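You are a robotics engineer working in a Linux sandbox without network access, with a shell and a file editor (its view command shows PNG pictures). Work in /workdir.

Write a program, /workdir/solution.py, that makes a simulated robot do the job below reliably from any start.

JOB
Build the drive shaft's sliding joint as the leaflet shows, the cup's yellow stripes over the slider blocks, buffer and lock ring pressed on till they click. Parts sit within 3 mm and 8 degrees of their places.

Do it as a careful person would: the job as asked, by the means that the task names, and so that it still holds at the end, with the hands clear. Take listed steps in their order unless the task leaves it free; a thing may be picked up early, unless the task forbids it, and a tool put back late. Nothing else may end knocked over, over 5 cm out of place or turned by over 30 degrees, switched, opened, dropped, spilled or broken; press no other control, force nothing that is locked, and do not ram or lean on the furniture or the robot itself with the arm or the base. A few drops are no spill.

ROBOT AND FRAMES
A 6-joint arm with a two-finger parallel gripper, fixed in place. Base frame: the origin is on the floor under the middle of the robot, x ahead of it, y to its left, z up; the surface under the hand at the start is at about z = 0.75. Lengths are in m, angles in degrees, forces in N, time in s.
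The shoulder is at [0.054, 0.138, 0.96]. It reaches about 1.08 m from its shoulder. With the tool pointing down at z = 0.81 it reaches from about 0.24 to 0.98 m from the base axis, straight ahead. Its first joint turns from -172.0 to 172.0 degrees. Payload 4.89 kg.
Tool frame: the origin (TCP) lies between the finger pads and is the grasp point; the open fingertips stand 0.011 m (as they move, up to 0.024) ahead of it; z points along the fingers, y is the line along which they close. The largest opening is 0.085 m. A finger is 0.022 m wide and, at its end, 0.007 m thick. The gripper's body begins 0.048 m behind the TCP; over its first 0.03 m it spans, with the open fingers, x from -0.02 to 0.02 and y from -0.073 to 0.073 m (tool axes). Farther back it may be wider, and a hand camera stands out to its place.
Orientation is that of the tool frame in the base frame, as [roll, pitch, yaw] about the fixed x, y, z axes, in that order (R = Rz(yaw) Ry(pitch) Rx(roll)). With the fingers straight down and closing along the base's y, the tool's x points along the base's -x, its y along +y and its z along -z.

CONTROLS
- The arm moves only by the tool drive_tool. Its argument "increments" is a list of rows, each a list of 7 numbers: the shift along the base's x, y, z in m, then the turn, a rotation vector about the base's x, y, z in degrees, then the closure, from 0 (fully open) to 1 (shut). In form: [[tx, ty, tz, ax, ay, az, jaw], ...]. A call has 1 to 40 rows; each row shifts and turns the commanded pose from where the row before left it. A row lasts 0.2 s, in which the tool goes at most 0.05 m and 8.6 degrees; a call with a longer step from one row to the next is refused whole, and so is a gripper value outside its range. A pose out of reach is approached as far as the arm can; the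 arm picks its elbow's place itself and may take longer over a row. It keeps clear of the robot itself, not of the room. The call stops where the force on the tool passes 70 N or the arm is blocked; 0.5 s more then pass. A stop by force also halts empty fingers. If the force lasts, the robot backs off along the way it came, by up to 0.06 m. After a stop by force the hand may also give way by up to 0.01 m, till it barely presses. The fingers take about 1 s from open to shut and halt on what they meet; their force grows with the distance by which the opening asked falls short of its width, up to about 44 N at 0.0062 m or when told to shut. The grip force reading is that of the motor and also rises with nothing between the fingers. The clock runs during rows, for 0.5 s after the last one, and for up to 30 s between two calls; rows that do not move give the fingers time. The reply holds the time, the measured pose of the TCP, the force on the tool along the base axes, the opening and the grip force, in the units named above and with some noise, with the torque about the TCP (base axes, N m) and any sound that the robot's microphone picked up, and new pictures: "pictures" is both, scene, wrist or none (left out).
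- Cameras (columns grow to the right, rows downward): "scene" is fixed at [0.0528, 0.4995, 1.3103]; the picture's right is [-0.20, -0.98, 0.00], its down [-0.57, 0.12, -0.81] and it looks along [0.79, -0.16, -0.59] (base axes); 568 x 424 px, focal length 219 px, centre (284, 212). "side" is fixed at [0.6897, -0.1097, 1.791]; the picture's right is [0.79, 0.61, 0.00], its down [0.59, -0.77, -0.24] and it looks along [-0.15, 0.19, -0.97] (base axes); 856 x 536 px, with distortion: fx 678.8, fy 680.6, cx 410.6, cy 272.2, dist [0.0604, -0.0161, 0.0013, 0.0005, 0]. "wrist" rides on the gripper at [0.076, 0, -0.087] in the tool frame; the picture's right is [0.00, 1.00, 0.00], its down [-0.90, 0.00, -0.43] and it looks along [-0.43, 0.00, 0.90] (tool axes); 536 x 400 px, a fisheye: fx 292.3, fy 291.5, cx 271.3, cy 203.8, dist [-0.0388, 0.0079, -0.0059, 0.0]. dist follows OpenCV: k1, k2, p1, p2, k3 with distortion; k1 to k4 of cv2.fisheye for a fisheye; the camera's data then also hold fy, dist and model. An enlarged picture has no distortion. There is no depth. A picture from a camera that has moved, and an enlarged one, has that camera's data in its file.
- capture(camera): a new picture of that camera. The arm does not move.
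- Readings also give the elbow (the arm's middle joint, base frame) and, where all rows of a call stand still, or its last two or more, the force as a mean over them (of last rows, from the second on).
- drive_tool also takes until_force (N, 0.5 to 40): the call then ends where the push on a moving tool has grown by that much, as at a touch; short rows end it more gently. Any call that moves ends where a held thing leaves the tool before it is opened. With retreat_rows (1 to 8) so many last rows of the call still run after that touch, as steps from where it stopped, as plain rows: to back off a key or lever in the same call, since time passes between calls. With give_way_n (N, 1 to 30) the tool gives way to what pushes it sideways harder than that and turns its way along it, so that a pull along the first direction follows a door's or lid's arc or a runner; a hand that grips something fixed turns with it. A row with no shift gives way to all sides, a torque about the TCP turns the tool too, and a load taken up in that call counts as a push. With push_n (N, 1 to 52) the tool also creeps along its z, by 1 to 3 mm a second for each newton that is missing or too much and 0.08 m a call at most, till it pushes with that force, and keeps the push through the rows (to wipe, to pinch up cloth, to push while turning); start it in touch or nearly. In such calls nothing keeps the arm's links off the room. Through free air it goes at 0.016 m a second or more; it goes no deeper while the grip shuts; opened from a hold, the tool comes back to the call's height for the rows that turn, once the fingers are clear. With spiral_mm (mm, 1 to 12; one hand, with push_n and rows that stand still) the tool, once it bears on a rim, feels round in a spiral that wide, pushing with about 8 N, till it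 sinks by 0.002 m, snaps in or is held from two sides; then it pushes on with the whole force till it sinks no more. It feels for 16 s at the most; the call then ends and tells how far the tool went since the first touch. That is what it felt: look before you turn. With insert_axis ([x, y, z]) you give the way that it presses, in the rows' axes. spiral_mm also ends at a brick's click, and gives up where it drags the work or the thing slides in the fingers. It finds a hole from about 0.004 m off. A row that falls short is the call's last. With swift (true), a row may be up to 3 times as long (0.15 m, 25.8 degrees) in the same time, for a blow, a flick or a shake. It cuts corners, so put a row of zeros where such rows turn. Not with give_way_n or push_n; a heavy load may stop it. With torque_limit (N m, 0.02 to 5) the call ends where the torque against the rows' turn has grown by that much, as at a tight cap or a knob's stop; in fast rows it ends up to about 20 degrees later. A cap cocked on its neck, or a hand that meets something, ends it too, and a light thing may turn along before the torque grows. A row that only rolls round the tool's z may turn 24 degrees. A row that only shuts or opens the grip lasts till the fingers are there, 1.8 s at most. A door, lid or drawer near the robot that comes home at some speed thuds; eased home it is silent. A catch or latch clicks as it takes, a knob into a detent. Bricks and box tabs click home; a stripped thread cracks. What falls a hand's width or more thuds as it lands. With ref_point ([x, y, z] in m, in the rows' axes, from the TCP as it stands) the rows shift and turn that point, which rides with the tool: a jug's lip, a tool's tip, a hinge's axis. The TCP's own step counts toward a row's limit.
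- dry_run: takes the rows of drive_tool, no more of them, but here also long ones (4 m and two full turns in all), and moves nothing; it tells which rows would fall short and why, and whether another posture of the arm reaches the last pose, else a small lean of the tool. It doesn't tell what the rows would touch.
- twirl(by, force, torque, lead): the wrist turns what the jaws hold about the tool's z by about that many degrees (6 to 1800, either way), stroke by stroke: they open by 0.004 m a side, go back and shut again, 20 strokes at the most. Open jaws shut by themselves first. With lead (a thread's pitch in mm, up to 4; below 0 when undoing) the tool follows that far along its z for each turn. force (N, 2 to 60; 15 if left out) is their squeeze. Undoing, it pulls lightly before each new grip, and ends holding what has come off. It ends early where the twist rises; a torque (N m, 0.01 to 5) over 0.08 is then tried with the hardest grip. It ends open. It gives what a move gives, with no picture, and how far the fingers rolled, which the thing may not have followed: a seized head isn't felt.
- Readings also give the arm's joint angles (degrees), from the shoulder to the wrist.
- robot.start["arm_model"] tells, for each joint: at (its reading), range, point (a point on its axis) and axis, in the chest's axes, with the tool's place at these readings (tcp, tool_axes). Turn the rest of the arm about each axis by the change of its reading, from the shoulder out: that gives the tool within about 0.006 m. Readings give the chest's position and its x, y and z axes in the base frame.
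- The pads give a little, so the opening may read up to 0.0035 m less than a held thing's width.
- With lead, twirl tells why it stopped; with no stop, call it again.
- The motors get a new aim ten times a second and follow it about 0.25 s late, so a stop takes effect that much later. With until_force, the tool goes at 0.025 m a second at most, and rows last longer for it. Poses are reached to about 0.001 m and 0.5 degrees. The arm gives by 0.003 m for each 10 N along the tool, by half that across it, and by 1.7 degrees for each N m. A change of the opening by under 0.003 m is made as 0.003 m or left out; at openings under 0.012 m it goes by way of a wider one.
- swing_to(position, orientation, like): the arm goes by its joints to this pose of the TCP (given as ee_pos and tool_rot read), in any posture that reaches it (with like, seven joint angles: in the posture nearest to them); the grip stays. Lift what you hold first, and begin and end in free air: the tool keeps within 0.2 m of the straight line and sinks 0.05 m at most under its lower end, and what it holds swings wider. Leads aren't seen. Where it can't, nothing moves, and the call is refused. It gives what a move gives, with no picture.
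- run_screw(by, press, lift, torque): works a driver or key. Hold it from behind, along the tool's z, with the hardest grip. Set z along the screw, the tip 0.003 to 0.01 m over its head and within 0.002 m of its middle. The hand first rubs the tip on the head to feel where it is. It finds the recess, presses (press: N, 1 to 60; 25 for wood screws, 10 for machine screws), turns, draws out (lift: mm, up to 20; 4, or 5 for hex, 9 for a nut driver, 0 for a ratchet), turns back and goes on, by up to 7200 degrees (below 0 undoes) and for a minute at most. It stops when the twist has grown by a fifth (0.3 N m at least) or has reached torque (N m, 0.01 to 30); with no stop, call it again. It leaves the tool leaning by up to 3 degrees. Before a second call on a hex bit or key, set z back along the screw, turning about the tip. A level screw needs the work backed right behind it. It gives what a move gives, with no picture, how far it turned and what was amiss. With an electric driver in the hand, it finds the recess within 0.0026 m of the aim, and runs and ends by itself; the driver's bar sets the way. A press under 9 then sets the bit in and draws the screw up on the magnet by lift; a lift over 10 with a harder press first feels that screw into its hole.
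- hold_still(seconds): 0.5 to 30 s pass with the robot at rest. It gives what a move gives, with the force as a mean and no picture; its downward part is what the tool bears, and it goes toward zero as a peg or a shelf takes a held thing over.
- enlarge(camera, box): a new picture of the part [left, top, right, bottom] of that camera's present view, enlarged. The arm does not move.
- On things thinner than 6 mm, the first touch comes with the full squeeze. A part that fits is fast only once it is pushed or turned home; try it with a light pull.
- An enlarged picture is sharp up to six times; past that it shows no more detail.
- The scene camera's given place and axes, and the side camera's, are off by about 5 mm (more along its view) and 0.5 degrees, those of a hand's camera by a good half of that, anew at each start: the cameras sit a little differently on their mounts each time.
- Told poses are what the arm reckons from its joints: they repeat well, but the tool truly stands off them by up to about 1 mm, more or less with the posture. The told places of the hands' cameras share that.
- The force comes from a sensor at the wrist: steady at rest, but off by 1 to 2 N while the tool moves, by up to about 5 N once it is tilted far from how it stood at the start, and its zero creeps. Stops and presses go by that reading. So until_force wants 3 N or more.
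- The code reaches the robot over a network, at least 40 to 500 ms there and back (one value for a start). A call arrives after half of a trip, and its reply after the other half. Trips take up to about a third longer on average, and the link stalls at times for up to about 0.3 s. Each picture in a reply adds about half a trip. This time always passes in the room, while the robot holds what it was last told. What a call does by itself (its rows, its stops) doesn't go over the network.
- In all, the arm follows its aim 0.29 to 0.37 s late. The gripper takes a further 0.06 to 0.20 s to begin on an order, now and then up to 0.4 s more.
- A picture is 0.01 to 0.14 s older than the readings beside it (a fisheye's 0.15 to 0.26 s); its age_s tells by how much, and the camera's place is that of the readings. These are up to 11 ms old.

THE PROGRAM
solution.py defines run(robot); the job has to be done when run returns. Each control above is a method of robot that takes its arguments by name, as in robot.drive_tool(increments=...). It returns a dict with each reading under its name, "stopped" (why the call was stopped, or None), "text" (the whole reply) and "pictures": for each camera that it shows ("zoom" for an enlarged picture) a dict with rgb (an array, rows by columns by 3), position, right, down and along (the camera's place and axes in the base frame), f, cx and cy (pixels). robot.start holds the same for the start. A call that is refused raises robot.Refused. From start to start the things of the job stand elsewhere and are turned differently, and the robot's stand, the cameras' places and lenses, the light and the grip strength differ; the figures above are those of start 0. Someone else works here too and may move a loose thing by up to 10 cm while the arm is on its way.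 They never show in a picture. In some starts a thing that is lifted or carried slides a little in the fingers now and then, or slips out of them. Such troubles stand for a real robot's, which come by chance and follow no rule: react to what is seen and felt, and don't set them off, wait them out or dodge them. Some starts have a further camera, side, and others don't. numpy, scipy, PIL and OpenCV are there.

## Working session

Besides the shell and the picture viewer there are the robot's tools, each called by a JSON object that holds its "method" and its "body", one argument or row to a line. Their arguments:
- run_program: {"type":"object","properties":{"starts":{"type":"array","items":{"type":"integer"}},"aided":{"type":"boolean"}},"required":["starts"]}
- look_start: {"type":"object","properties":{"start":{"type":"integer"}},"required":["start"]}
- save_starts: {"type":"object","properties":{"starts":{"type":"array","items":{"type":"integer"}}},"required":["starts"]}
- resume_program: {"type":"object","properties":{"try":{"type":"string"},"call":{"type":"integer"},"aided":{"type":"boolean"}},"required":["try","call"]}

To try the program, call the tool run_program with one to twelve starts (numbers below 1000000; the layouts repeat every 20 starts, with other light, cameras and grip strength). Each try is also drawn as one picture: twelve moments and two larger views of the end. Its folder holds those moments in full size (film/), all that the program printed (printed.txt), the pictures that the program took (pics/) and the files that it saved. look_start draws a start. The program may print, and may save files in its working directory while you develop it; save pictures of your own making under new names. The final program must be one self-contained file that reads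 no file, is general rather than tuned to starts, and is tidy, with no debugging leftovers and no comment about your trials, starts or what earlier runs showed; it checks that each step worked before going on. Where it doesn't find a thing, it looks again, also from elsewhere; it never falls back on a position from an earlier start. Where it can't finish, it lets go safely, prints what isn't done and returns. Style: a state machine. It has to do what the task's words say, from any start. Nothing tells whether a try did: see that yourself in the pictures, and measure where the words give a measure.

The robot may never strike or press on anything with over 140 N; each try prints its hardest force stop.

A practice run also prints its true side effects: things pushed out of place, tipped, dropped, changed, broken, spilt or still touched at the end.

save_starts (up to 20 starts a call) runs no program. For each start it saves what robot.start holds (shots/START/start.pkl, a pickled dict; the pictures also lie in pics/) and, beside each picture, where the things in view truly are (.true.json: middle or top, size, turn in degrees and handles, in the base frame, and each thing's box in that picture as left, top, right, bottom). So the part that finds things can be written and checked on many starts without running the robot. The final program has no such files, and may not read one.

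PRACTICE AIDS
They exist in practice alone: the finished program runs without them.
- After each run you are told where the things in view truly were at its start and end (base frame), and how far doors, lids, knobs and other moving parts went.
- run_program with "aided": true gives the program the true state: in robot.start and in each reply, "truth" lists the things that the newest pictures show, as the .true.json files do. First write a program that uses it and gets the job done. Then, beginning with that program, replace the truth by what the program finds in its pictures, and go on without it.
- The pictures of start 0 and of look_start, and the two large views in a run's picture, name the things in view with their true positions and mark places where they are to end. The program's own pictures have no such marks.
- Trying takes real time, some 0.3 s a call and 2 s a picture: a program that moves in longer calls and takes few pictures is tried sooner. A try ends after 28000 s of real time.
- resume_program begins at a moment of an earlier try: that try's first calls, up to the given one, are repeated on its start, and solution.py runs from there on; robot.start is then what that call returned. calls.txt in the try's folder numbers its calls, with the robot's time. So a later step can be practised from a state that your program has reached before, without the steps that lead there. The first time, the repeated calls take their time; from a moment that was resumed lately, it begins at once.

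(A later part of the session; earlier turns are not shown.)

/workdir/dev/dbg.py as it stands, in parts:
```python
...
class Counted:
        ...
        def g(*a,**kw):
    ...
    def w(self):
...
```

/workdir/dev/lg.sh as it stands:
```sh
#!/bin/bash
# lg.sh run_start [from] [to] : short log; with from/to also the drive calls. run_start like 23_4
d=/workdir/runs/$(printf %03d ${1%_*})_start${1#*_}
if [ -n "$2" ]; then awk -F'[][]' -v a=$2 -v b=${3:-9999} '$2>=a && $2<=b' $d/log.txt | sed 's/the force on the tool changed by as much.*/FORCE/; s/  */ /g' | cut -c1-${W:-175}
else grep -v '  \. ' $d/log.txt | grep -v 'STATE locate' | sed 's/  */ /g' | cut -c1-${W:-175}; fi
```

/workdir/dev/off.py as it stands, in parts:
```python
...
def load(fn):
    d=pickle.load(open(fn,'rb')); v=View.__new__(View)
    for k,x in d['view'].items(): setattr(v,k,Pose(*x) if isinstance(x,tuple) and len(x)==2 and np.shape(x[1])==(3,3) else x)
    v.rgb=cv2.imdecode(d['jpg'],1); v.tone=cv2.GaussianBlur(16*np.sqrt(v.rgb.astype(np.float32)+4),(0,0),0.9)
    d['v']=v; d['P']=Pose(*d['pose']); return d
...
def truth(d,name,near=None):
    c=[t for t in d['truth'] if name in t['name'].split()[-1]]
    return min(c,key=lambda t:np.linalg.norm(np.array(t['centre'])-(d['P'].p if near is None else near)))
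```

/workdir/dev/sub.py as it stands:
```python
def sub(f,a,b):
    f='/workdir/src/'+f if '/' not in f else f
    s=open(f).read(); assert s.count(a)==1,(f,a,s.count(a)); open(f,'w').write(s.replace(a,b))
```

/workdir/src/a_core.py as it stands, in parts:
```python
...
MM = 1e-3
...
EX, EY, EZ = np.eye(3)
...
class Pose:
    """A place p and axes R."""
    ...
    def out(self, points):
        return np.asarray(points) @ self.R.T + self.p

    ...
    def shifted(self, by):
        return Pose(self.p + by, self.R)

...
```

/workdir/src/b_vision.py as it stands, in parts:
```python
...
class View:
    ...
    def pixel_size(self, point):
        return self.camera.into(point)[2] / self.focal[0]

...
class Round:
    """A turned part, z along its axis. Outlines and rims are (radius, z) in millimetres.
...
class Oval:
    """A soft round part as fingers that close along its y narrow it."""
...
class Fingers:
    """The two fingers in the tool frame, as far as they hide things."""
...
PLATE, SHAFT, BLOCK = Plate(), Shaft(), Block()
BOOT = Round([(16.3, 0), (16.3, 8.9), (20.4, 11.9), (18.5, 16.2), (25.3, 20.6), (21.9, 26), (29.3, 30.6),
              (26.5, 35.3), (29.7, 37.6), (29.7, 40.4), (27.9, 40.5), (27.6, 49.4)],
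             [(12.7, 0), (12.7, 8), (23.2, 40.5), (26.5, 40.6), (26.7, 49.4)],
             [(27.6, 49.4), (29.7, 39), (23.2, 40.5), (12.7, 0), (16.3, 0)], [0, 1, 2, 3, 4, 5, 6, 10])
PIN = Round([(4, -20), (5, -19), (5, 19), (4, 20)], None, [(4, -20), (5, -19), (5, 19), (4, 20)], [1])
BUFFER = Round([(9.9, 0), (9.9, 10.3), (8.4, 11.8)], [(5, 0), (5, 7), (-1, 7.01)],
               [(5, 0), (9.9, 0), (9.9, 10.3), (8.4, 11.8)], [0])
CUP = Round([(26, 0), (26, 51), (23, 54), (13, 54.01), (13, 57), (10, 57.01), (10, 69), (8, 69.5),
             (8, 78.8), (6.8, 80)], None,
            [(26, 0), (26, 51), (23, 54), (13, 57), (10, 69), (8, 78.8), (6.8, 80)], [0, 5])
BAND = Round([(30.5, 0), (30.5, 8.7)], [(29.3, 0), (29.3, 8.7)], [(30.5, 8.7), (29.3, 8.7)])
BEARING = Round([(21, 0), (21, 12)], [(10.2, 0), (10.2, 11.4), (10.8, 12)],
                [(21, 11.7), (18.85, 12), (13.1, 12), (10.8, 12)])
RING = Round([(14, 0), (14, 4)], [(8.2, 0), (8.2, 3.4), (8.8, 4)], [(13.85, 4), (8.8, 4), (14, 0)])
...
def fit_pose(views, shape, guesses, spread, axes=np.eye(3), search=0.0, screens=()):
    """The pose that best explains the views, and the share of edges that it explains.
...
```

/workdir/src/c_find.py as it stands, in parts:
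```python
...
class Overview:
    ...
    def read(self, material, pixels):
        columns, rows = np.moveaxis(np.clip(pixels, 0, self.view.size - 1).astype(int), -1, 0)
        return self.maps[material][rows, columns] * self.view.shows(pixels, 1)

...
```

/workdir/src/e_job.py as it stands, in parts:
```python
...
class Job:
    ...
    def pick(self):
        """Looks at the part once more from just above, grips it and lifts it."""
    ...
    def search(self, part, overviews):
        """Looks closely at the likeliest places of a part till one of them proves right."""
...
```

View /tmp/m.png

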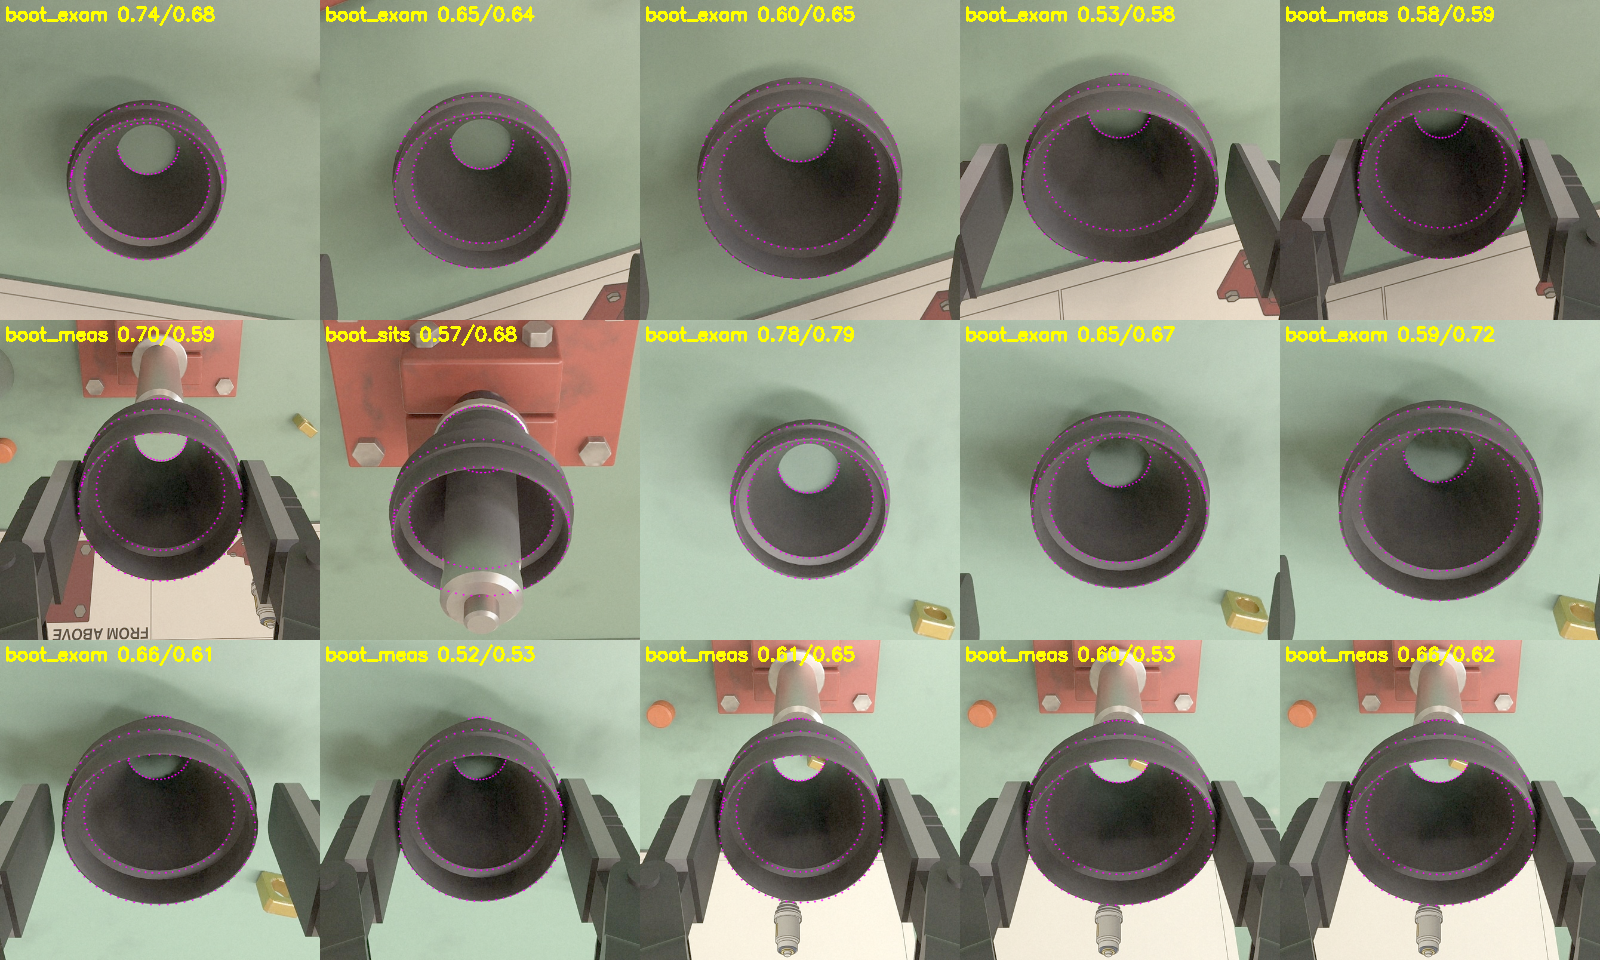

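```bash
cd /workdir && cat > /tmp/t3.py <<'E'
exec(open('/workdir/dev/off.py').read())
import re
O=(BOOT.outside/MM).tolist(); B=(BOOT.bore/MM).tolist()
variants={'cur':[(27.6, 49.4), (29.7, 39), (23.2, 40.5), (12.7, 0), (16.3, 0)],
 'a':[(27.8, 49.4), (23.2, 40.5), (12.7, 0), (16.3, 0)],
 'b':[(27.8, 49.4), (29.3,30.6),(23.2, 40.5), (12.7, 0), (16.3, 0)],
 'c':[(27.8, 49.4), (29.7,40.4),(23.2, 40.5), (12.7, 0), (16.3, 0)],
 'd':[(27.8, 49.4), (29.3,30.6), (12.7, 0), (16.3, 0)],
 'e':[(27.8, 49.4), (29.7,40.4),(29.3,30.6), (12.7, 0), (16.3, 0)],
}
D=[]
for f in sorted(glob.glob('runs/02[345]_*/o*_boot_*.pkl')):
    d=pickle.load(open(f,'rb'))
    if d['q']<0.45 or not d['truth']: continue
    d=load(f)
    try: t=truth(d,'boot')
    except ValueError: continue
    if np.linalg.norm(d['P'].out(BOOT.middle)-t['centre'])>.004: continue
    D.append((f[-8:-4],d,t,f))
for k,r in variants.items():
    S=Round(O,B,r,[0,1,2,3,4,5,6,10]); R={}
    for kind,d,t,f in D:
        v=d['v']; sc=[(Fingers(d['opening']),v.tool)]
        sh=Oval(S,min(1,d['opening']/.059)) if kind=='meas' else S
        if kind=='sits': sc.append((SHAFT,Pose(d['P'].p*[1,1,0]+EZ*.75)))
        p,q=fit_pose([v],sh,[d['P']],(3*MM,3*MM,.4*MM,.002,.002,.002),search=5*MM,screens=sc)
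        R.setdefault(kind,[]).append((q,np.linalg.norm((p.out(S.middle)-t['centre'])[:2])*1000))
    print(k,*['%s n%d q %s e %s |'%(n,len(x),np.percentile(np.array(x)[:,0],[0,10,50]),np.percentile(np.array(x)[:,1],[50,100])) for n,x in R.items()])
E
python3 /tmp/t3.py
```

```text
cur exam n58 q [0.5  0.54 0.63] e [0.59 1.18] | meas n41 q [0.42 0.55 0.62] e [0.89 2.25] | sits n13 q [0.6  0.64 0.68] e [0.59 1.16] |
a exam n58 q [0.47 0.55 0.62] e [0.74 1.45] | meas n41 q [0.47 0.52 0.61] e [0.88 2.06] | sits n13 q [0.56 0.59 0.73] e [0.62 1.23] |
b exam n58 q [0.43 0.47 0.59] e [0.68 1.33] | meas n41 q [0.41 0.51 0.58] e [1.11 2.5 ] | sits n13 q [0.52 0.52 0.6 ] e [0.7  1.21] |
c exam n58 q [0.48 0.52 0.63] e [0.55 1.35] | meas n41 q [0.45 0.5  0.58] e [0.73 1.88] | sits n13 q [0.64 0.66 0.73] e [0.56 1.01] |
d exam n58 q [0.57 0.62 0.71] e [0.78 1.41] | meas n41 q [0.5  0.62 0.71] e [1.22 2.59] | sits n13 q [0.53 0.58 0.63] e [0.79 1.48] |
e exam n58 q [0.48 0.54 0.62] e [0.6  1.32] | meas n41 q [0.44 0.53 0.64] e [1.08 2.31] | sits n13 q [0.46 0.49 0.62] e [0.48 1.03] |
```

```bash
cd /workdir && python3 - <<'E'
exec(open('/workdir/dev/sub.py').read())
sub('b_vision.py',"[(27.6, 49.4), (29.7, 39), (23.2, 40.5)","[(27.8, 49.4), (29.7, 40.4), (23.2, 40.5)")
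E
cat > /tmp/t1.py <<'E'
exec(open('/workdir/dev/off.py').read())
import time,re
from collections import defaultdict
res=defaultdict(list)
SH=dict(boot=BOOT,pin=PIN,block=BLOCK,buffer=BUFFER,cup=CUP,band=BAND,bearing=BEARING,ring=RING)
rng=np.random.default_rng(0)
for f in sorted(glob.glob('runs/02[345]_*/o*_exam.pkl')):
    n=re.search(r'o\d+_(\w+)_exam',f)[1]
    d=pickle.load(open(f,'rb'))
    if d['q']<0.45 or not d['truth'] or len(res[n])>40 or (rng.random()<.6 and n not in('boot','band')): continue
    d=load(f); v=d['v']; P=d['P']
    try: t=truth(d,n)
    except ValueError: continue
    if np.linalg.norm(P.out(SH[n].middle)-t['centre'])>.004: continue
    off=np.r_[rng.uniform(-8,8,2)*MM,0]
    a=((3*MM,3*MM,.4*MM,.002,.002,.12),np.eye(3),12*MM,[(Fingers(d['opening']),v.tool)])
    p0,q0=fit_pose([v],SH[n],[P],*a)
    p,q=fit_pose([v],SH[n],[P.shifted(off)],*a)
    res[n].append((q0-q,np.linalg.norm(p.p-p0.p)*1000))
    if q0-q>.1: print(f,'%.2f %.2f'%(q0,q),(p.p-p0.p)*1000,off*1000, 'px %.2f'%(v.pixel_size(p.p)*1000))
for n,r in res.items():
    r=np.array(r); print(n,len(r),np.percentile(r,[50,90,100],axis=0).T.ravel())
E
python3 /tmp/t1.py
```

```text
runs/024_start4/o020_pin_exam.pkl 0.91 0.65 [-0.45  0.01 -0.03] [-1.89 -2.79  0.  ] px 0.14
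runs/024_start6/o029_pin_exam.pkl 0.90 0.61 [-0.76  0.01  0.01] [3.46 7.69 0.  ] px 0.14
runs/024_start6/o031_pin_exam.pkl 0.90 0.62 [-0.82  0.03 -0.05] [5.39 4.45 0.  ] px 0.12
pin 26 [0.   0.16 0.29 0.04 0.59 0.82]
block 38 [0.   0.01 0.04 0.04 0.08 0.5 ]
buffer 22 [0.   0.01 0.02 0.01 0.03 0.06]
cup 41 [0.   0.   0.01 0.02 0.03 0.05]
band 30 [0.   0.01 0.01 0.01 0.03 0.17]
bearing 14 [0.   0.   0.   0.02 0.03 0.04]
ring 11 [0.   0.01 0.02 0.02 0.05 0.07]
boot 41 [0.   0.02 0.06 0.06 0.62 1.33]
```

```bash
cd /workdir && cat > /tmp/t4.py <<'E'
import glob,re,numpy as np
from collections import defaultdict
R=defaultdict(list); W=defaultdict(list)
for d in sorted(glob.glob('runs/02[2345]_*/')):
    ref=None; part=None
    for l in open(d+'log.txt'):
        m=re.search(r'STATE pick (.*) t\d',l)
        if m: part=m[1].split()[-1]; ref=None; n=0
        m=re.search(r'grip<pick.* w([\d.]+) g(\d+)',l)
        if m: W[part].append((float(m[1]),float(m[2])))
        m=re.search(r'fit o\d+_(\w+)_(meas|gaug) q ([\d.]+).*moved \[(.*?)\]',l)
        if m:
            q=float(m[3]); x=float(m[4].split()[0]); n+=1
            if n==1: ref=q; x0=x
            elif n==2: R[m[1]].append((round(q-ref,2),x,x0,ref))
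for k,v in R.items():
    v=np.array(v); print(k,'dq',np.sort(v[:,0])[:5],'x',np.sort(np.abs(v[:,1]))[-5:],'x0',np.sort(np.abs(v[:,2]))[-4:],'q0',np.sort(v[:,3])[:3],len(v))
for k,v in W.items(): print(k,np.min(v,0),np.median(v,0),np.max(v,0))
E
python3 /tmp/t4.py; W=200 dev/lg.sh 25_11 109 114; W=200 dev/lg.sh 25_12 314 319;  W=150 dev/lg.sh 25_10 244 253; W=150 dev/lg.sh 25_10 81 93
```

```text
boot dq [-0.26 -0.07  0.    0.    0.03] x [ 2.1  3.9  4.4  7.5 16. ] x0 [0.9 1.2 3.4 3.8] q0 [0.03 0.04 0.08] 17
pin dq [-0.92 -0.57 -0.23 -0.18 -0.14] x [0.3 0.3 0.3 0.5 2.4] x0 [0.4 0.4 0.5 0.5] q0 [0.56 0.57 0.59] 16
block dq [-0.18 -0.15 -0.14 -0.14 -0.12] x [0.1 0.1 0.2 0.2 2.1] x0 [0.3 0.4 0.5 0.5] q0 [0.62 0.64 0.67] 28
buffer dq [-0.14 -0.12 -0.1  -0.09 -0.07] x [0.1 0.1 0.2 0.7 1.5] x0 [0.2 0.3 0.4 0.6] q0 [0.54 0.67 0.68] 13
cup dq [-0.86 -0.85 -0.78 -0.04 -0.02] x [0.2 0.2 1.  3.6 4.4] x0 [0.4 0.4 0.4 0.6] q0 [0.78 0.78 0.78] 39
band dq [-0.05 -0.04  0.01  0.04  0.04] x [0.  0.1 0.1 0.1 0.1] x0 [0.  0.  0.  0.2] q0 [0.69 0.82 0.82] 7
bearing dq [-0.04 -0.03 -0.02 -0.02 -0.02] x [0.  0.  0.  0.  0.1] x0 [0.2 0.3 0.3 0.7] q0 [0.91 0.91 0.91] 7
ring dq [-0.04 -0.01 -0.01  0.01  0.02] x [0. 0. 0. 0. 0.] x0 [0.2 0.2 0.3 0.3] q0 [0.86 0.9  0.91] 7
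boot [51.7  0. ] [54.8  3. ] [55.3 16. ]
pin [ 9.6 39. ] [ 9.8 43.5] [10.1 51. ]
block [16.6 31. ] [16.8 39. ] [17.2 48. ]
buffer [16.1 26. ] [17.2 32. ] [17.7 47. ]
cup [51.5 35. ] [52. 42.] [52.2 48. ]
band [60.5 16. ] [60.8 18. ] [60.9 21. ]
bearing [41.5 34. ] [42. 39.] [42.1 43. ]
ring [27.6 33. ] [27.9 37. ] [28.2 42. ]
[109] . grip<pick [-49.5 249.4 37.2] [-180.0, 0.3, -87.9] F [0.3 1.2 0.4] w10.0 g40 
[110] fit o024_pin_meas q 0.57 p [529. 255. 764.8] moved [-0.1 0.4 -0. ] rot [ 0. -0. 0.] err [-1.0, 0.0, -0.2] yaw -91 tilt 10
[111] . move<pick [-49.7 249.7 77.1] [-180.0, 0.3, -87.9] F [ 0.7 0.1 -0.3] w0.0 g33 !! stopped in row 5: the held thing left the tool; the commanded pose is now the measured one
[111] TROUBLE Setback the arm was stopped: stopped in row 5: the held thing left the tool; the commanded pose is now the measured one
[111] STATE recover cross pin t232 cpu16
[112] fit o025_pin_meas q 0.00 p [529.2 255.3 804.7] moved [0. 0. 0.] rot [0. 0. 0.] err [3.2, 40.3, 49.7] yaw -99 tilt 19
[112] fit o026_pin_meas q 0.00 p [529.2 255.3 804.7] moved [0. 0. 0.] rot [0. 0. 0.] err [3.2, 40.3, 49.7] yaw -99 tilt 19
[113] . shift<back_off<recover [-49.5 249.8 116.8] [-180.0, 0.3, -87.9] F [-0.3 0.1 -0.1] w0.0 g32 
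[114] . move<travel<sits<recover [-41. 0. 206.] [-179.8, 20.5, -179.3] F [-0.3 -0.3 -1. ] w85.2 g0 
[314] fit o063_cup_meas q 0.91 p [737.2 172.8 790.4] moved [-0.2 0.2 -0. ] rot [-0. 0. -0.] err [0.2, 0.8, 0.4] yaw -103 tilt 0
[315] . move<pick [ 7.6 142.6 89.7] [-179.9, -0.1, -132.5] F [-0.1 0.1 -6.4] w51.7 g42 
[315] STATE seat_part cup t565 cpu20
[316] . move<travel<seat_part [ 7.4 143. 202.9] [-179.9, 0.0, -132.5] F [ 0. 0. -0.3] w42.5 g0 !! stopped in row 4: the held thing left the tool; the commanded pose is now the measured one
[316] TROUBLE Setback the arm was stopped: stopped in row 4: the held thing left the tool; the commanded pose is now the measured one
[316] STATE recover cup t566 cpu20
[317] fit o064_cup_meas q 0.06 p [735. 170.8 942.9] moved [ 3.6 -0.1 0. ] rot [ 0. 0. -0.] err [-15.0, 5.8, 152.9] yaw -102 tilt 0
[317] fit o065_cup_meas q 0.10 p [749.4 169.2 951.2] moved [-18.9 -11.8 -10.8] rot [ 0. -20.4 0. ] err [-0.6, 4.2, 161.2] yaw -102 tilt 0
[318] . shift<back_off<recover [ 7.2 142.7 243. ] [-179.9, -0.1, -132.5] F [ 0. 0.5 -0.3] w42.5 g0 
[319] . move<travel<sits<recover [-42. -0.7 222.2] [180.0, 19.8, -179.7] F [1.4 0.1 0.6] w85.3 g0 
[244] . move<travel<seat_part [ -0.1 -0.1 208.8] [179.9, 0.7, -110.0] F [ 0.2 0.2 -7.2] w52.0 g37 
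[245] fit o050_cup_meas q 0.94 p [580. 79.7 947.7] moved [ 0. -0.1 0. ] rot [-0. -0. 0.] err [0.0, -0.3, 0.7] yaw 89 tilt 1
[246] . move<place<seat_part [ 0.3 -0.2 200.7] [179.9, 0.7, -110.0] F [ 0.1 0.2 -6.6] w52.0 g37 
[247] . rest<advance<lower<seat_part [ 0.3 -0.2 200.7] [179.9, 0.7, -110.0] F [ 0. 0.1 -6.6] w52.0 g37 
[248] . feel<advance<lower<seat_part [ 0.1 0.5 174.6] [179.8, 0.8, -109.9] F [-0.1 -0.2 -6. ] w52.0 g37 !! stopped in row 16: FORCE
[249] . shift<advance<lower<seat_part [ 0.3 0.5 174.6] [179.6, 0.7, -109.9] F [-3. 0.8 -3.9] w52.0 g36 
[250] . shift<advance<lower<seat_part [ -0.4 -0.2 174.2] [179.8, 0.8, -109.9] F [-1.3 -1. 1.4] w52.0 g37 
[251] . shift<advance<lower<seat_part [ -0.6 -0.6 173.9] [179.8, 0.8, -109.8] F [-1.2 -1.9 4.5] w52.0 g36 
[252] . move<seat_part [ 0.3 -0.2 208.6] [179.9, 0.7, -110.0] F [-0.2 0.2 -7.1] w52.0 g37 
[253] fit o051_cup_meas q 0.70 p [579.9 78.5 947.4] moved [1.2 0. 0. ] rot [-0. -0. -0.] err [-0.1, -0.5, 0.4] yaw 89 tilt 3
[253] fit o052_cup_meas q 0.95 p [580.3 79.4 947.3] moved [-1.2 -0. 0.2] rot [ 0.1 -2. 0. ] err [0.3, 0.4, 0.3] yaw 89 tilt 3
[81] fit o016_boot_meas q 0.59 p [580.2 80.3 926.6] moved [-0.1 -0.1 0. ] rot [-0. 0. -0.] err [0.2, -0.7, 0.6] yaw -155 tilt 0
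[82] . move<place<seat_part [ 0.9 0.3 196.9] [179.9, 0.0, 179.9] F [-0.1 0. -0.6] w51.6 g4 
[83] . shift<place<seat_part [ 0.8 0.2 197.8] [179.9, 0.0, 179.9] F [-0. 0.1 -0.8] w51.6 g4 
[84] . rest<advance<lower<seat_part [ 0.8 0.2 197.7] [179.9, 0.0, 179.9] F [ 0. 0.1 -0.8] w51.6 g4 
[85] . feel<advance<lower<seat_part [ 0.8 0.1 183.8] [179.9, 0.0, 179.9] F [-0.2 0.4 -0.6] w58.4 g26 !! stopped in row 10: FORCE
[86] . shift<advance<lower<seat_part [ 0.8 0.1 183.7] [179.9, 0.0, 179.9] F [-0.1 0.4 -0.6] w59.2 g39 
[87] . feel<advance<lower<seat_part [ 1.3 -0.1 108. ] [179.9, 0.1, 179.9] F [-0.1 0.1 -0.2] w59.2 g39 !! stopped in row 39: FORCE
[88] . shift<advance<lower<seat_part [ 1.3 -0.1 108. ] [179.9, 0.1, 179.9] F [-0.8 0.2 2.3] w59.2 g38 
[89] . shift<advance<lower<seat_part [ 1.3 -0.1 107.9] [179.9, 0.1, 179.9] F [-1.4 0.3 4.8] w59.2 g39 
[90] . shift<unload<let_go<seat_part [ 0.9 -0. 107.9] [179.9, 0.3, 179.8] F [ 1.5 -0.6 2.2] w59.2 g39 
[91] . grip<let_go<seat_part [ 0.5 0.2 107. ] [-179.9, -0.1, 179.8] F [0.2 0. 0.1] w68.0 g0 
[92] . shift<let_go<seat_part [ 0.3 0.3 202.2] [-179.9, -0.1, 179.8] F [ 0.1 0.2 -0.5] w68.0 g0 
[92] STATE check boot t189 cpu14
[93] . move<travel<sits<check [-41.4 0.1 204.4] [179.9, 20.0, 179.8] F [ 0.7 -0.3 0.2] w84.8 g0 
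```

```bash
cd /workdir && for r in 22_0 24_1 24_4 24_5 24_6 25_7 25_8 25_11 25_12; do d=runs/$(printf %03d ${r%_*})_start${r#*_}; a=$(grep -m1 'STATE seat_part cup' $d/log.txt | sed 's/^\[\([0-9]*\)\].*/\1/'); echo == $r; W=130 dev/lg.sh $r $((a-1)) $((a+7)) | grep -v STATE | grep -E 'meas|advance'| cut -c1-130 | sed 's/<advance<lower<seat_part//' ; done; W=160 dev/lg.sh 31_10 1 40 | grep -v fine | grep -v '  *\. '
```

```text
== 22_0
[229] fit o043_cup_meas q 0.82 p [590.3 -82.1 830.1] moved [-0.1 -0. -0. ] rot [ 0. 0.1 -0. ] err [-0.7, -0.1, 0.1] yaw 2 tilt 0
[231] fit o044_cup_meas q 0.92 p [580. 80. 945.7] moved [ 0. 0. -0.] rot [ 0. 0. -0.] err [0.0, 0.0, -0.3] yaw 90 tilt 0
[234] . rest [ 0. 0.1 198.9] [179.8, 0.2, -100.4] F [-0.7 -0.4 -5.8] w52.1 g41 
[235] . feel [ -0.5 0.5 146.7] [179.9, 0.1, -100.4] F [-1.4 -0.9 -1.9] w52.1 g42 
[236] . shift [ -0.5 0.4 146.7] [179.9, 0.1, -100.4] F [-1.1 -0.8 -1.5] w52.1 g41 
== 24_1
[360] fit o075_cup_meas q 0.95 p [438.6 186.7 829.9] moved [ 0.3 -0.1 0. ] rot [-0. -0.1 0. ] err [0.6, 0.7, -0.1] yaw 29 tilt 0
[362] fit o076_cup_meas q 0.94 p [580.4 179.9 946.9] moved [ 0.1 -0. 0. ] rot [-0. 0.1 0. ] err [0.4, -0.1, -0.1] yaw -90 tilt 0
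[367] . rest [ -0.6 -0.7 199.5] [179.6, -0.2, 90.1] F [-0. 0.4 -6.7] w52.0 g38 
== 24_4
[230] fit o055_cup_meas q 0.80 p [ 590.2 -378.4 829. ] moved [ 0.1 0.2 -0. ] rot [-0. 0.1 -0. ] err [0.2, 0.6, -0.0] yaw 169 tilt 
[232] fit o056_cup_meas q 0.91 p [579.6 29.9 946.1] moved [-0. -0.1 -0. ] rot [ 0. -0. 0.] err [-0.4, -0.1, -0.9] yaw -91 tilt 0
[234] . rest [ 0.7 0.2 199.9] [-180.0, -0.4, -109.7] F [-0.1 0.8 -5.8] w52.1 g45 
[235] . feel [ 0.6 0.3 148. ] [-180.0, -0.4, -109.7] F [ 0.2 0.2 -5.1] w52.1 g45 !! stopped in row 27: FOR
[236] . shift [ 0.6 0.3 147.9] [-180.0, -0.4, -109.7] F [-0.3 0.5 -2.9] w52.1 g45 
[237] . shift [ 0.6 0.3 147.9] [180.0, -0.3, -109.7] F [-0.5 3.7 2.3] w52.1 g45 
== 24_5
[275] fit o057_cup_meas q 0.94 p [ 639.7 -149.7 829.7] moved [ 0.1 -0. -0. ] rot [ 0. 0. -0.] err [0.7, 0.3, -0.3] yaw 58 tilt 0
[277] fit o058_cup_meas q 0.94 p [729.6 -19.1 946.5] moved [ 0.1 -0. 0. ] rot [-0. 0.1 0. ] err [-0.4, -0.1, 0.5] yaw 90 tilt 0
[280] . rest [ -0.3 -0.4 199.8] [179.9, 0.0, -119.3] F [ 0.4 -0. -7. ] w51.5 g41 
[281] . feel [ -0.1 -0.6 147.1] [179.9, 0.0, -119.3] F [ 0.1 1. -5.5] w51.5 g40 
[282] . shift [ 0. -0.6 147.1] [179.9, 0.0, -119.4] F [ 0.1 0.7 -5.7] w51.5 g40 
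== 24_6
[275] fit o062_cup_meas q 0.84 p [ 390. -207.6 829.8] moved [-0. 0.2 -0. ] rot [-0. 0.1 0. ] err [-0.0, -0.6, -0.2] yaw -167 tilt 
[277] fit o063_cup_meas q 0.90 p [580.1 130.1 948. ] moved [ 0. -0.1 -0. ] rot [ 0. 0. -0.] err [0.1, 0.1, -0.0] yaw -91 tilt 0
[280] . rest [ 0. 0. 199.9] [179.9, 0.7, -119.5] F [ 0.5 0.2 -6.7] w51.5 g43 
[281] . feel [ 0.3 0.1 174.1] [-179.8, 0.7, -119.4] F [ 1.4 0.4 -6.3] w51.5 g42 !! stopped in row 16: FORC
[282] . shift [ 0.5 0.2 174. ] [-179.9, 0.6, -119.4] F [ 1.4 -0.5 -4.3] w51.5 g42 
== 25_7
[255] fit o052_cup_meas q 0.94 p [ 311.7 -100.1 790.3] moved [0.3 0.3 0. ] rot [-0. -0. 0.] err [-0.3, -0.1, 0.3] yaw 60 tilt 0
[258] fit o053_cup_meas q 0.96 p [579.6 31.6 947.4] moved [-0. 0.2 0. ] rot [-0. -0. 0.] err [-0.4, 0.6, 0.4] yaw 89 tilt 0
[261] . rest [ 0.6 -0.3 199.5] [179.8, -0.1, -120.7] F [ 0.3 -0.5 -7. ] w52.2 g46 
[262] . feel [ 1. -0.4 179.4] [179.8, -0.1, -120.7] F [ 0.7 -0.7 -7.1] w52.2 g46 !! stopped in row 12: FOR
[263] . shift [ 1. -0.4 179.3] [179.8, -0.1, -120.7] F [ 0.4 -0.4 -7.1] w52.2 g46 
== 25_8
[298] fit o062_cup_meas q 0.82 p [762.8 24.8 789.8] moved [-0.1 0.3 0. ] rot [ 0. 0. -0.] err [0.8, -1.2, -0.2] yaw 117 tilt 0
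[301] fit o063_cup_meas q 0.91 p [680.7 130.7 944.9] moved [0. 0.2 0. ] rot [ 0. 0. -0.] err [0.7, -0.3, -0.1] yaw -90 tilt 0
[305] . rest [ 0.1 -0.3 198.8] [180.0, 0.4, -109.7] F [-0.3 0.6 -6.4] w52.1 g39 
[306] . feel [ 0.7 0.1 172.8] [180.0, 0.5, -109.6] F [ 0.6 1.5 -6. ] w52.1 g39 !! stopped in row 16: FORCE
== 25_11
[325] fit o067_cup_meas q 0.92 p [ 446.9 -166.9 789.6] moved [-0.2 0.3 0. ] rot [-0. -0. 0.] err [0.9, 0.1, -0.4] yaw 112 tilt 0
[328] fit o068_cup_meas q 0.90 p [580.8 -19. 946.3] moved [0. 0.2 0. ] rot [ 0. 0. -0.] err [0.8, 0.0, -0.7] yaw 90 tilt 0
[333] . rest [ 0.4 -0.7 199.6] [-179.7, 0.4, 120.2] F [ 0.1 0.6 -5.5] w52.0 g36 
== 25_12
[239] fit o050_cup_meas q 0.90 p [736.8 174.5 790.5] moved [-0.6 0.3 -0. ] rot [-0. 0. -0.] err [0.8, 0.5, 0.5] yaw -103 tilt 0
[242] fit o051_cup_meas q 0.95 p [729.5 30.4 946.8] moved [ 0. 0.1 -0. ] rot [-0. 0. -0.] err [0.5, 0.4, -0.2] yaw -91 tilt 0
[247] . rest [ -0.9 -0.8 199.7] [-179.8, 0.3, -120.2] F [ 0.1 0.2 -6.7] w51.7 g43 
[1] fit o001_cup_meas q 0.95 p [580.2 79.9 939.4] moved [-0.3 -0.1 -0. ] rot [-0. -0.1 0. ] err [0.2, -0.1, 0.4] yaw 89 tilt 1
[1] == dx 0
[5] foot [ 0.6 0.5 130.2]
[8] touch [ 1.8 -0.2 129.7] [-1.8 0.4 1. ] [ -1.1 -0. 129.9] [ 0.6 0.1 -0.3]
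[16] foot [ 0.7 -0.5 129.6] yaw 91.59
[17] foot [ 0.7 -0.5 127.1]
[19] h 115.11314204130852
[20] T [('pi', [0, 0, 121], 92.0, 11), ('bl', [1, -16, 120], 91.0, 0), ('cu', [0, 0, 156], 92.0, 1)] tq [ 0. -60. 0.]
[23] deep touch [ 0.8 -0.2 115. ] [-4.1 1.6 0.8] [ -0.4 -0.4 115.2] [ 2.3 0.7 -0.1]
[26] deep touch [ 0.9 0.3 115. ] [-1.8 -2.4 -0.1] [ 0.3 -1. 114.7] [-1.4 3.1 0.3]
[28] fit o002_cup_meas q 0.92 p [580.9 80. 935.1] moved [-0. -0.1 -0. ] rot [-0. -0. 0.] err [-0.1, -0.0, 0.1] yaw 91 tilt 1
[29] T [('pi', [0, 0, 121], 92.0, 11), ('bl', [1, -16, 120], 91.0, 0), ('cu', [1, 0, 185], 91.0, 1)] tq [-30. -70. -10.]
[29] == dx 0.4
[34] foot [ -0.3 -0.2 128.8]
[37] touch [ 1.1 -0.1 128.4] [-2.3 -0. 0.2] [ -1.1 -0.1 129.5] [ 3.2 -0.3 1.3]
[40] foot [ 0.7 0.1 130. ] yaw 91.61
```

```bash
cd /workdir && for d in runs/025*; do a=$(grep -m1 'STATE seat_part boot' $d/log.txt | sed 's/^\[\([0-9]*\)\].*/\1/'); awk -F'[][]' -v a=$((a-3)) -v b=$((a+7)) '$2>=a && $2<=b' $d/log.txt | grep -o 'w[0-9.]* g[0-9]*' | tr '\n' ' '; echo; done; grep -h 'grip<\|grip<let_go' runs/025*/log.txt | grep -o 'grip<[a-z_<]* \|w[0-9.]* g[0-9]*' | paste - - | grep -v pick | awk '{print $1,$2}' | sort | uniq -c | sort -k2,2 -k3,3 | awk '{printf "%s:%s(%s) ",$2,$3,$1}' | sed 's/grip<//g' | cut -c1-1800; echo; grep -h "TRUTH\|\] T " runs/029_start10/log.txt runs/030_start10/log.txt | cut -c1-170 | head -20
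```

```text
w52.0 g5 w51.6 g5 w51.6 g5 w51.6 g4 w51.6 g4 w51.6 g4 w58.4 g26 w59.2 g39 
w55.2 g16 w51.6 g5 w51.6 g5 w51.6 g5 w51.6 g4 w51.6 g5 w51.6 g5 w58.4 g27 
w51.7 g5 w51.3 g4 w51.3 g4 w51.3 g4 w51.3 g4 w51.3 g4 w51.3 g4 w51.3 g4 
w52.2 g5 w51.4 g4 w51.4 g3 w51.4 g4 w51.4 g3 w58.8 g37 w59.2 g40 w59.2 g50 
w52.1 g4 w51.5 g3 w51.5 g3 w51.5 g3 w51.5 g3 w51.5 g3 w58.4 g27 w59.1 g35 
w51.7 g6 w51.7 g4 w51.7 g5 w51.7 g4 w51.7 g4 w51.7 g5 w58.3 g28 w59.3 g38 
calibrate:w1.1(1) calibrate:w1.2(1) calibrate:w1.7(1) calibrate:w1.8(1) calibrate:w2.7(1) calibrate:w2.8(1) calibrate:w84.7(2) calibrate:w84.8(1) calibrate:w85.1(2) calibrate:w85.2(1) close_up:w39.9(2) close_up:w40.0(2) close_up:w40.1(1) close_up:w42.7(1) close_up:w42.8(3) close_up:w42.9(1) close_up:w50.7(1) close_up:w50.8(4) close_up:w54.7(1) close_up:w54.8(3) close_up:w55.6(1) close_up:w56.8(3) close_up:w57.5(1) close_up:w57.7(1) close_up:w60.7(1) close_up:w60.8(2) close_up:w60.9(1) close_up:w61.6(1) find_fixture:w85.1(3) find_fixture:w85.2(2) find_fixture:w85.3(1) let_go<hang_block:w24.8(7) let_go<hang_block:w25.5(3) let_go<insert_pin:w18.4(3) let_go<insert_pin:w18.5(2) let_go<put_back<give_up:w60.4(3) let_go<put_back<give_up:w60.5(1) let_go<put_back<recover:w24.8(1) let_go<put_back<recover:w60.4(11) let_go<put_back<recover:w60.5(6) let_go<seat_part:w27.6(1) let_go<seat_part:w28.3(1) let_go<seat_part:w28.4(1) let_go<seat_part:w28.6(1) let_go<seat_part:w28.8(1) let_go<seat_part:w67.5(1) let_go<seat_part:w67.6(2) let_go<seat_part:w68.0(3) press_home:w1.0(1) press_home:w1.3(1) press_home:w1.4(1) press_home:w1.6(2) 

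[1] T [('pi', [0, 0, 121], 91.0, 11), ('bl', [0, -16, 120], 90.0, 0), ('bl', [0, 16, 120], -90.0, 0), ('cu', [0, 0, 189], 89.0, 1)] tq [  0. -30.  30.]
[7] T [('pi', [0, 0, 121], 87.0, 12), ('bl', [-1, -16, 121], 86.0, 2), ('bl', [1, 16, 120], -92.0, 25), ('cu', [-1, 0, 163], 89.0, 2)] tq [ 0. 60. 50.]
[10] T [('pi', [0, 0, 121], 87.0, 11), ('bl', [-1, -16, 121], 87.0, 2), ('bl', [1, 16, 120], -92.0, 26), ('cu', [-1, -1, 162], 90.0, 4)] tq [-10. 160. 160.]
[13] T [('pi', [0, 0, 121], 87.0, 12), ('bl', [-1, -16, 121], 87.0, 2), ('bl', [1, 16, 120], -92.0, 27), ('cu', [-1, -2, 162], 90.0, 5)] tq [ 30. 110. 190.]
[17] T [('pi', [0, 0, 121], 86.0, 14), ('bl', [0, -16, 121], 90.0, 3), ('bl', [2, 17, 120], -92.0, 30), ('cu', [-3, -6, 160], 91.0, 11)] tq [ 90. 140. 260.]
[10] T [('pi', [0, 0, 121], 91.0, 12), ('bl', [0, 16, 120], -90.0, 0), ('cu', [-1, 0, 168], -20.0, 0)] tq [  0. -20.  10.]
[12] T [('pi', [0, 0, 120], 93.0, 12), ('bl', [-1, 19, 120], -85.0, 35), ('cu', [-1, 0, 171], 20.0, 1)] tq [ 40. -70. -80.]
[16] T [('pi', [0, 0, 121], 92.0, 12), ('bl', [1, -17, 120], 93.0, 31), ('bl', [-1, 19, 120], -86.0, 41), ('cu', [7, 0, 177], 91.0, 8)] tq [-30. -80. -10.]
[18] T [('pi', [0, 0, 121], 92.0, 12), ('bl', [1, -17, 120], 93.0, 31), ('bl', [-1, 19, 120], -86.0, 41), ('cu', [7, 0, 171], 91.0, 8)] tq [ 30. 130.  10.]
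[20] T [('pi', [0, 0, 121], 92.0, 12), ('bl', [1, -17, 120], 93.0, 31), ('bl', [-1, 18, 120], -86.0, 45), ('cu', [4, 0, 170], 91.0, 8)] tq [ -20. -220.   30.]
[22] T [('pi', [0, 0, 121], 92.0, 12), ('bl', [1, -17, 120], 92.0, 31), ('bl', [-1, 18, 120], -88.0, 45), ('cu', [-1, 0, 168], 91.0, 1)] tq [ -10. -200.    0.]
[27] T [('pi', [0, 0, 120], 92.0, 12), ('bl', [0, 17, 120], -88.0, 47), ('cu', [0, 0, 162], 91.0, 0)] tq [100.  10.  10.]
[36] T [('bl', [1, -17, 120], 92.0, 45), ('bl', [0, 17, 120], -88.0, 45), ('cu', [1, 0, 171], 20.0, 0)] tq [ 10. -10.  10.]
[41] T [('bl', [0, -16, 120], 90.0, 0), ('bl', [-1, 16, 120], -90.0, 0), ('cu', [1, 0, 168], -20.0, 0)] tq [ 20. -90.  20.]
[48] T [('bl', [0, -16, 120], 90.0, 0), ('bl', [-1, 16, 120], -90.0, 0), ('cu', [8, 1, 174], 88.0, 10)] tq [ 50. 280. -60.]
[50] T [('bl', [0, -16, 120], 90.0, 0), ('bl', [-1, 16, 120], -90.0, 0), ('cu', [9, 2, 171], 88.0, 13)] tq [120. 450. -80.]
[52] T [('bl', [0, -16, 120], 90.0, 0), ('bl', [-1, 16, 120], -92.0, 2), ('cu', [8, 2, 169], 88.0, 12)] tq [ 80. -20.   0.]
[54] T [('bl', [-1, -16, 120], 88.0, 7), ('bl', [1, 16, 120], -93.0, 0), ('cu', [1, 1, 166], 88.0, 4)] tq [160.  90.  20.]
[56] T [('bl', [-1, -16, 120], 88.0, 8), ('bl', [1, 16, 120], -93.0, 0), ('cu', [2, 1, 166], 88.0, 4)] tq [110. 340.  20.]
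[67] T [('bl', [1, 16, 120], -93.0, 1), ('cu', [-1, 0, 169], -20.0, 1)] tq [ -80. -140.   30.]
```

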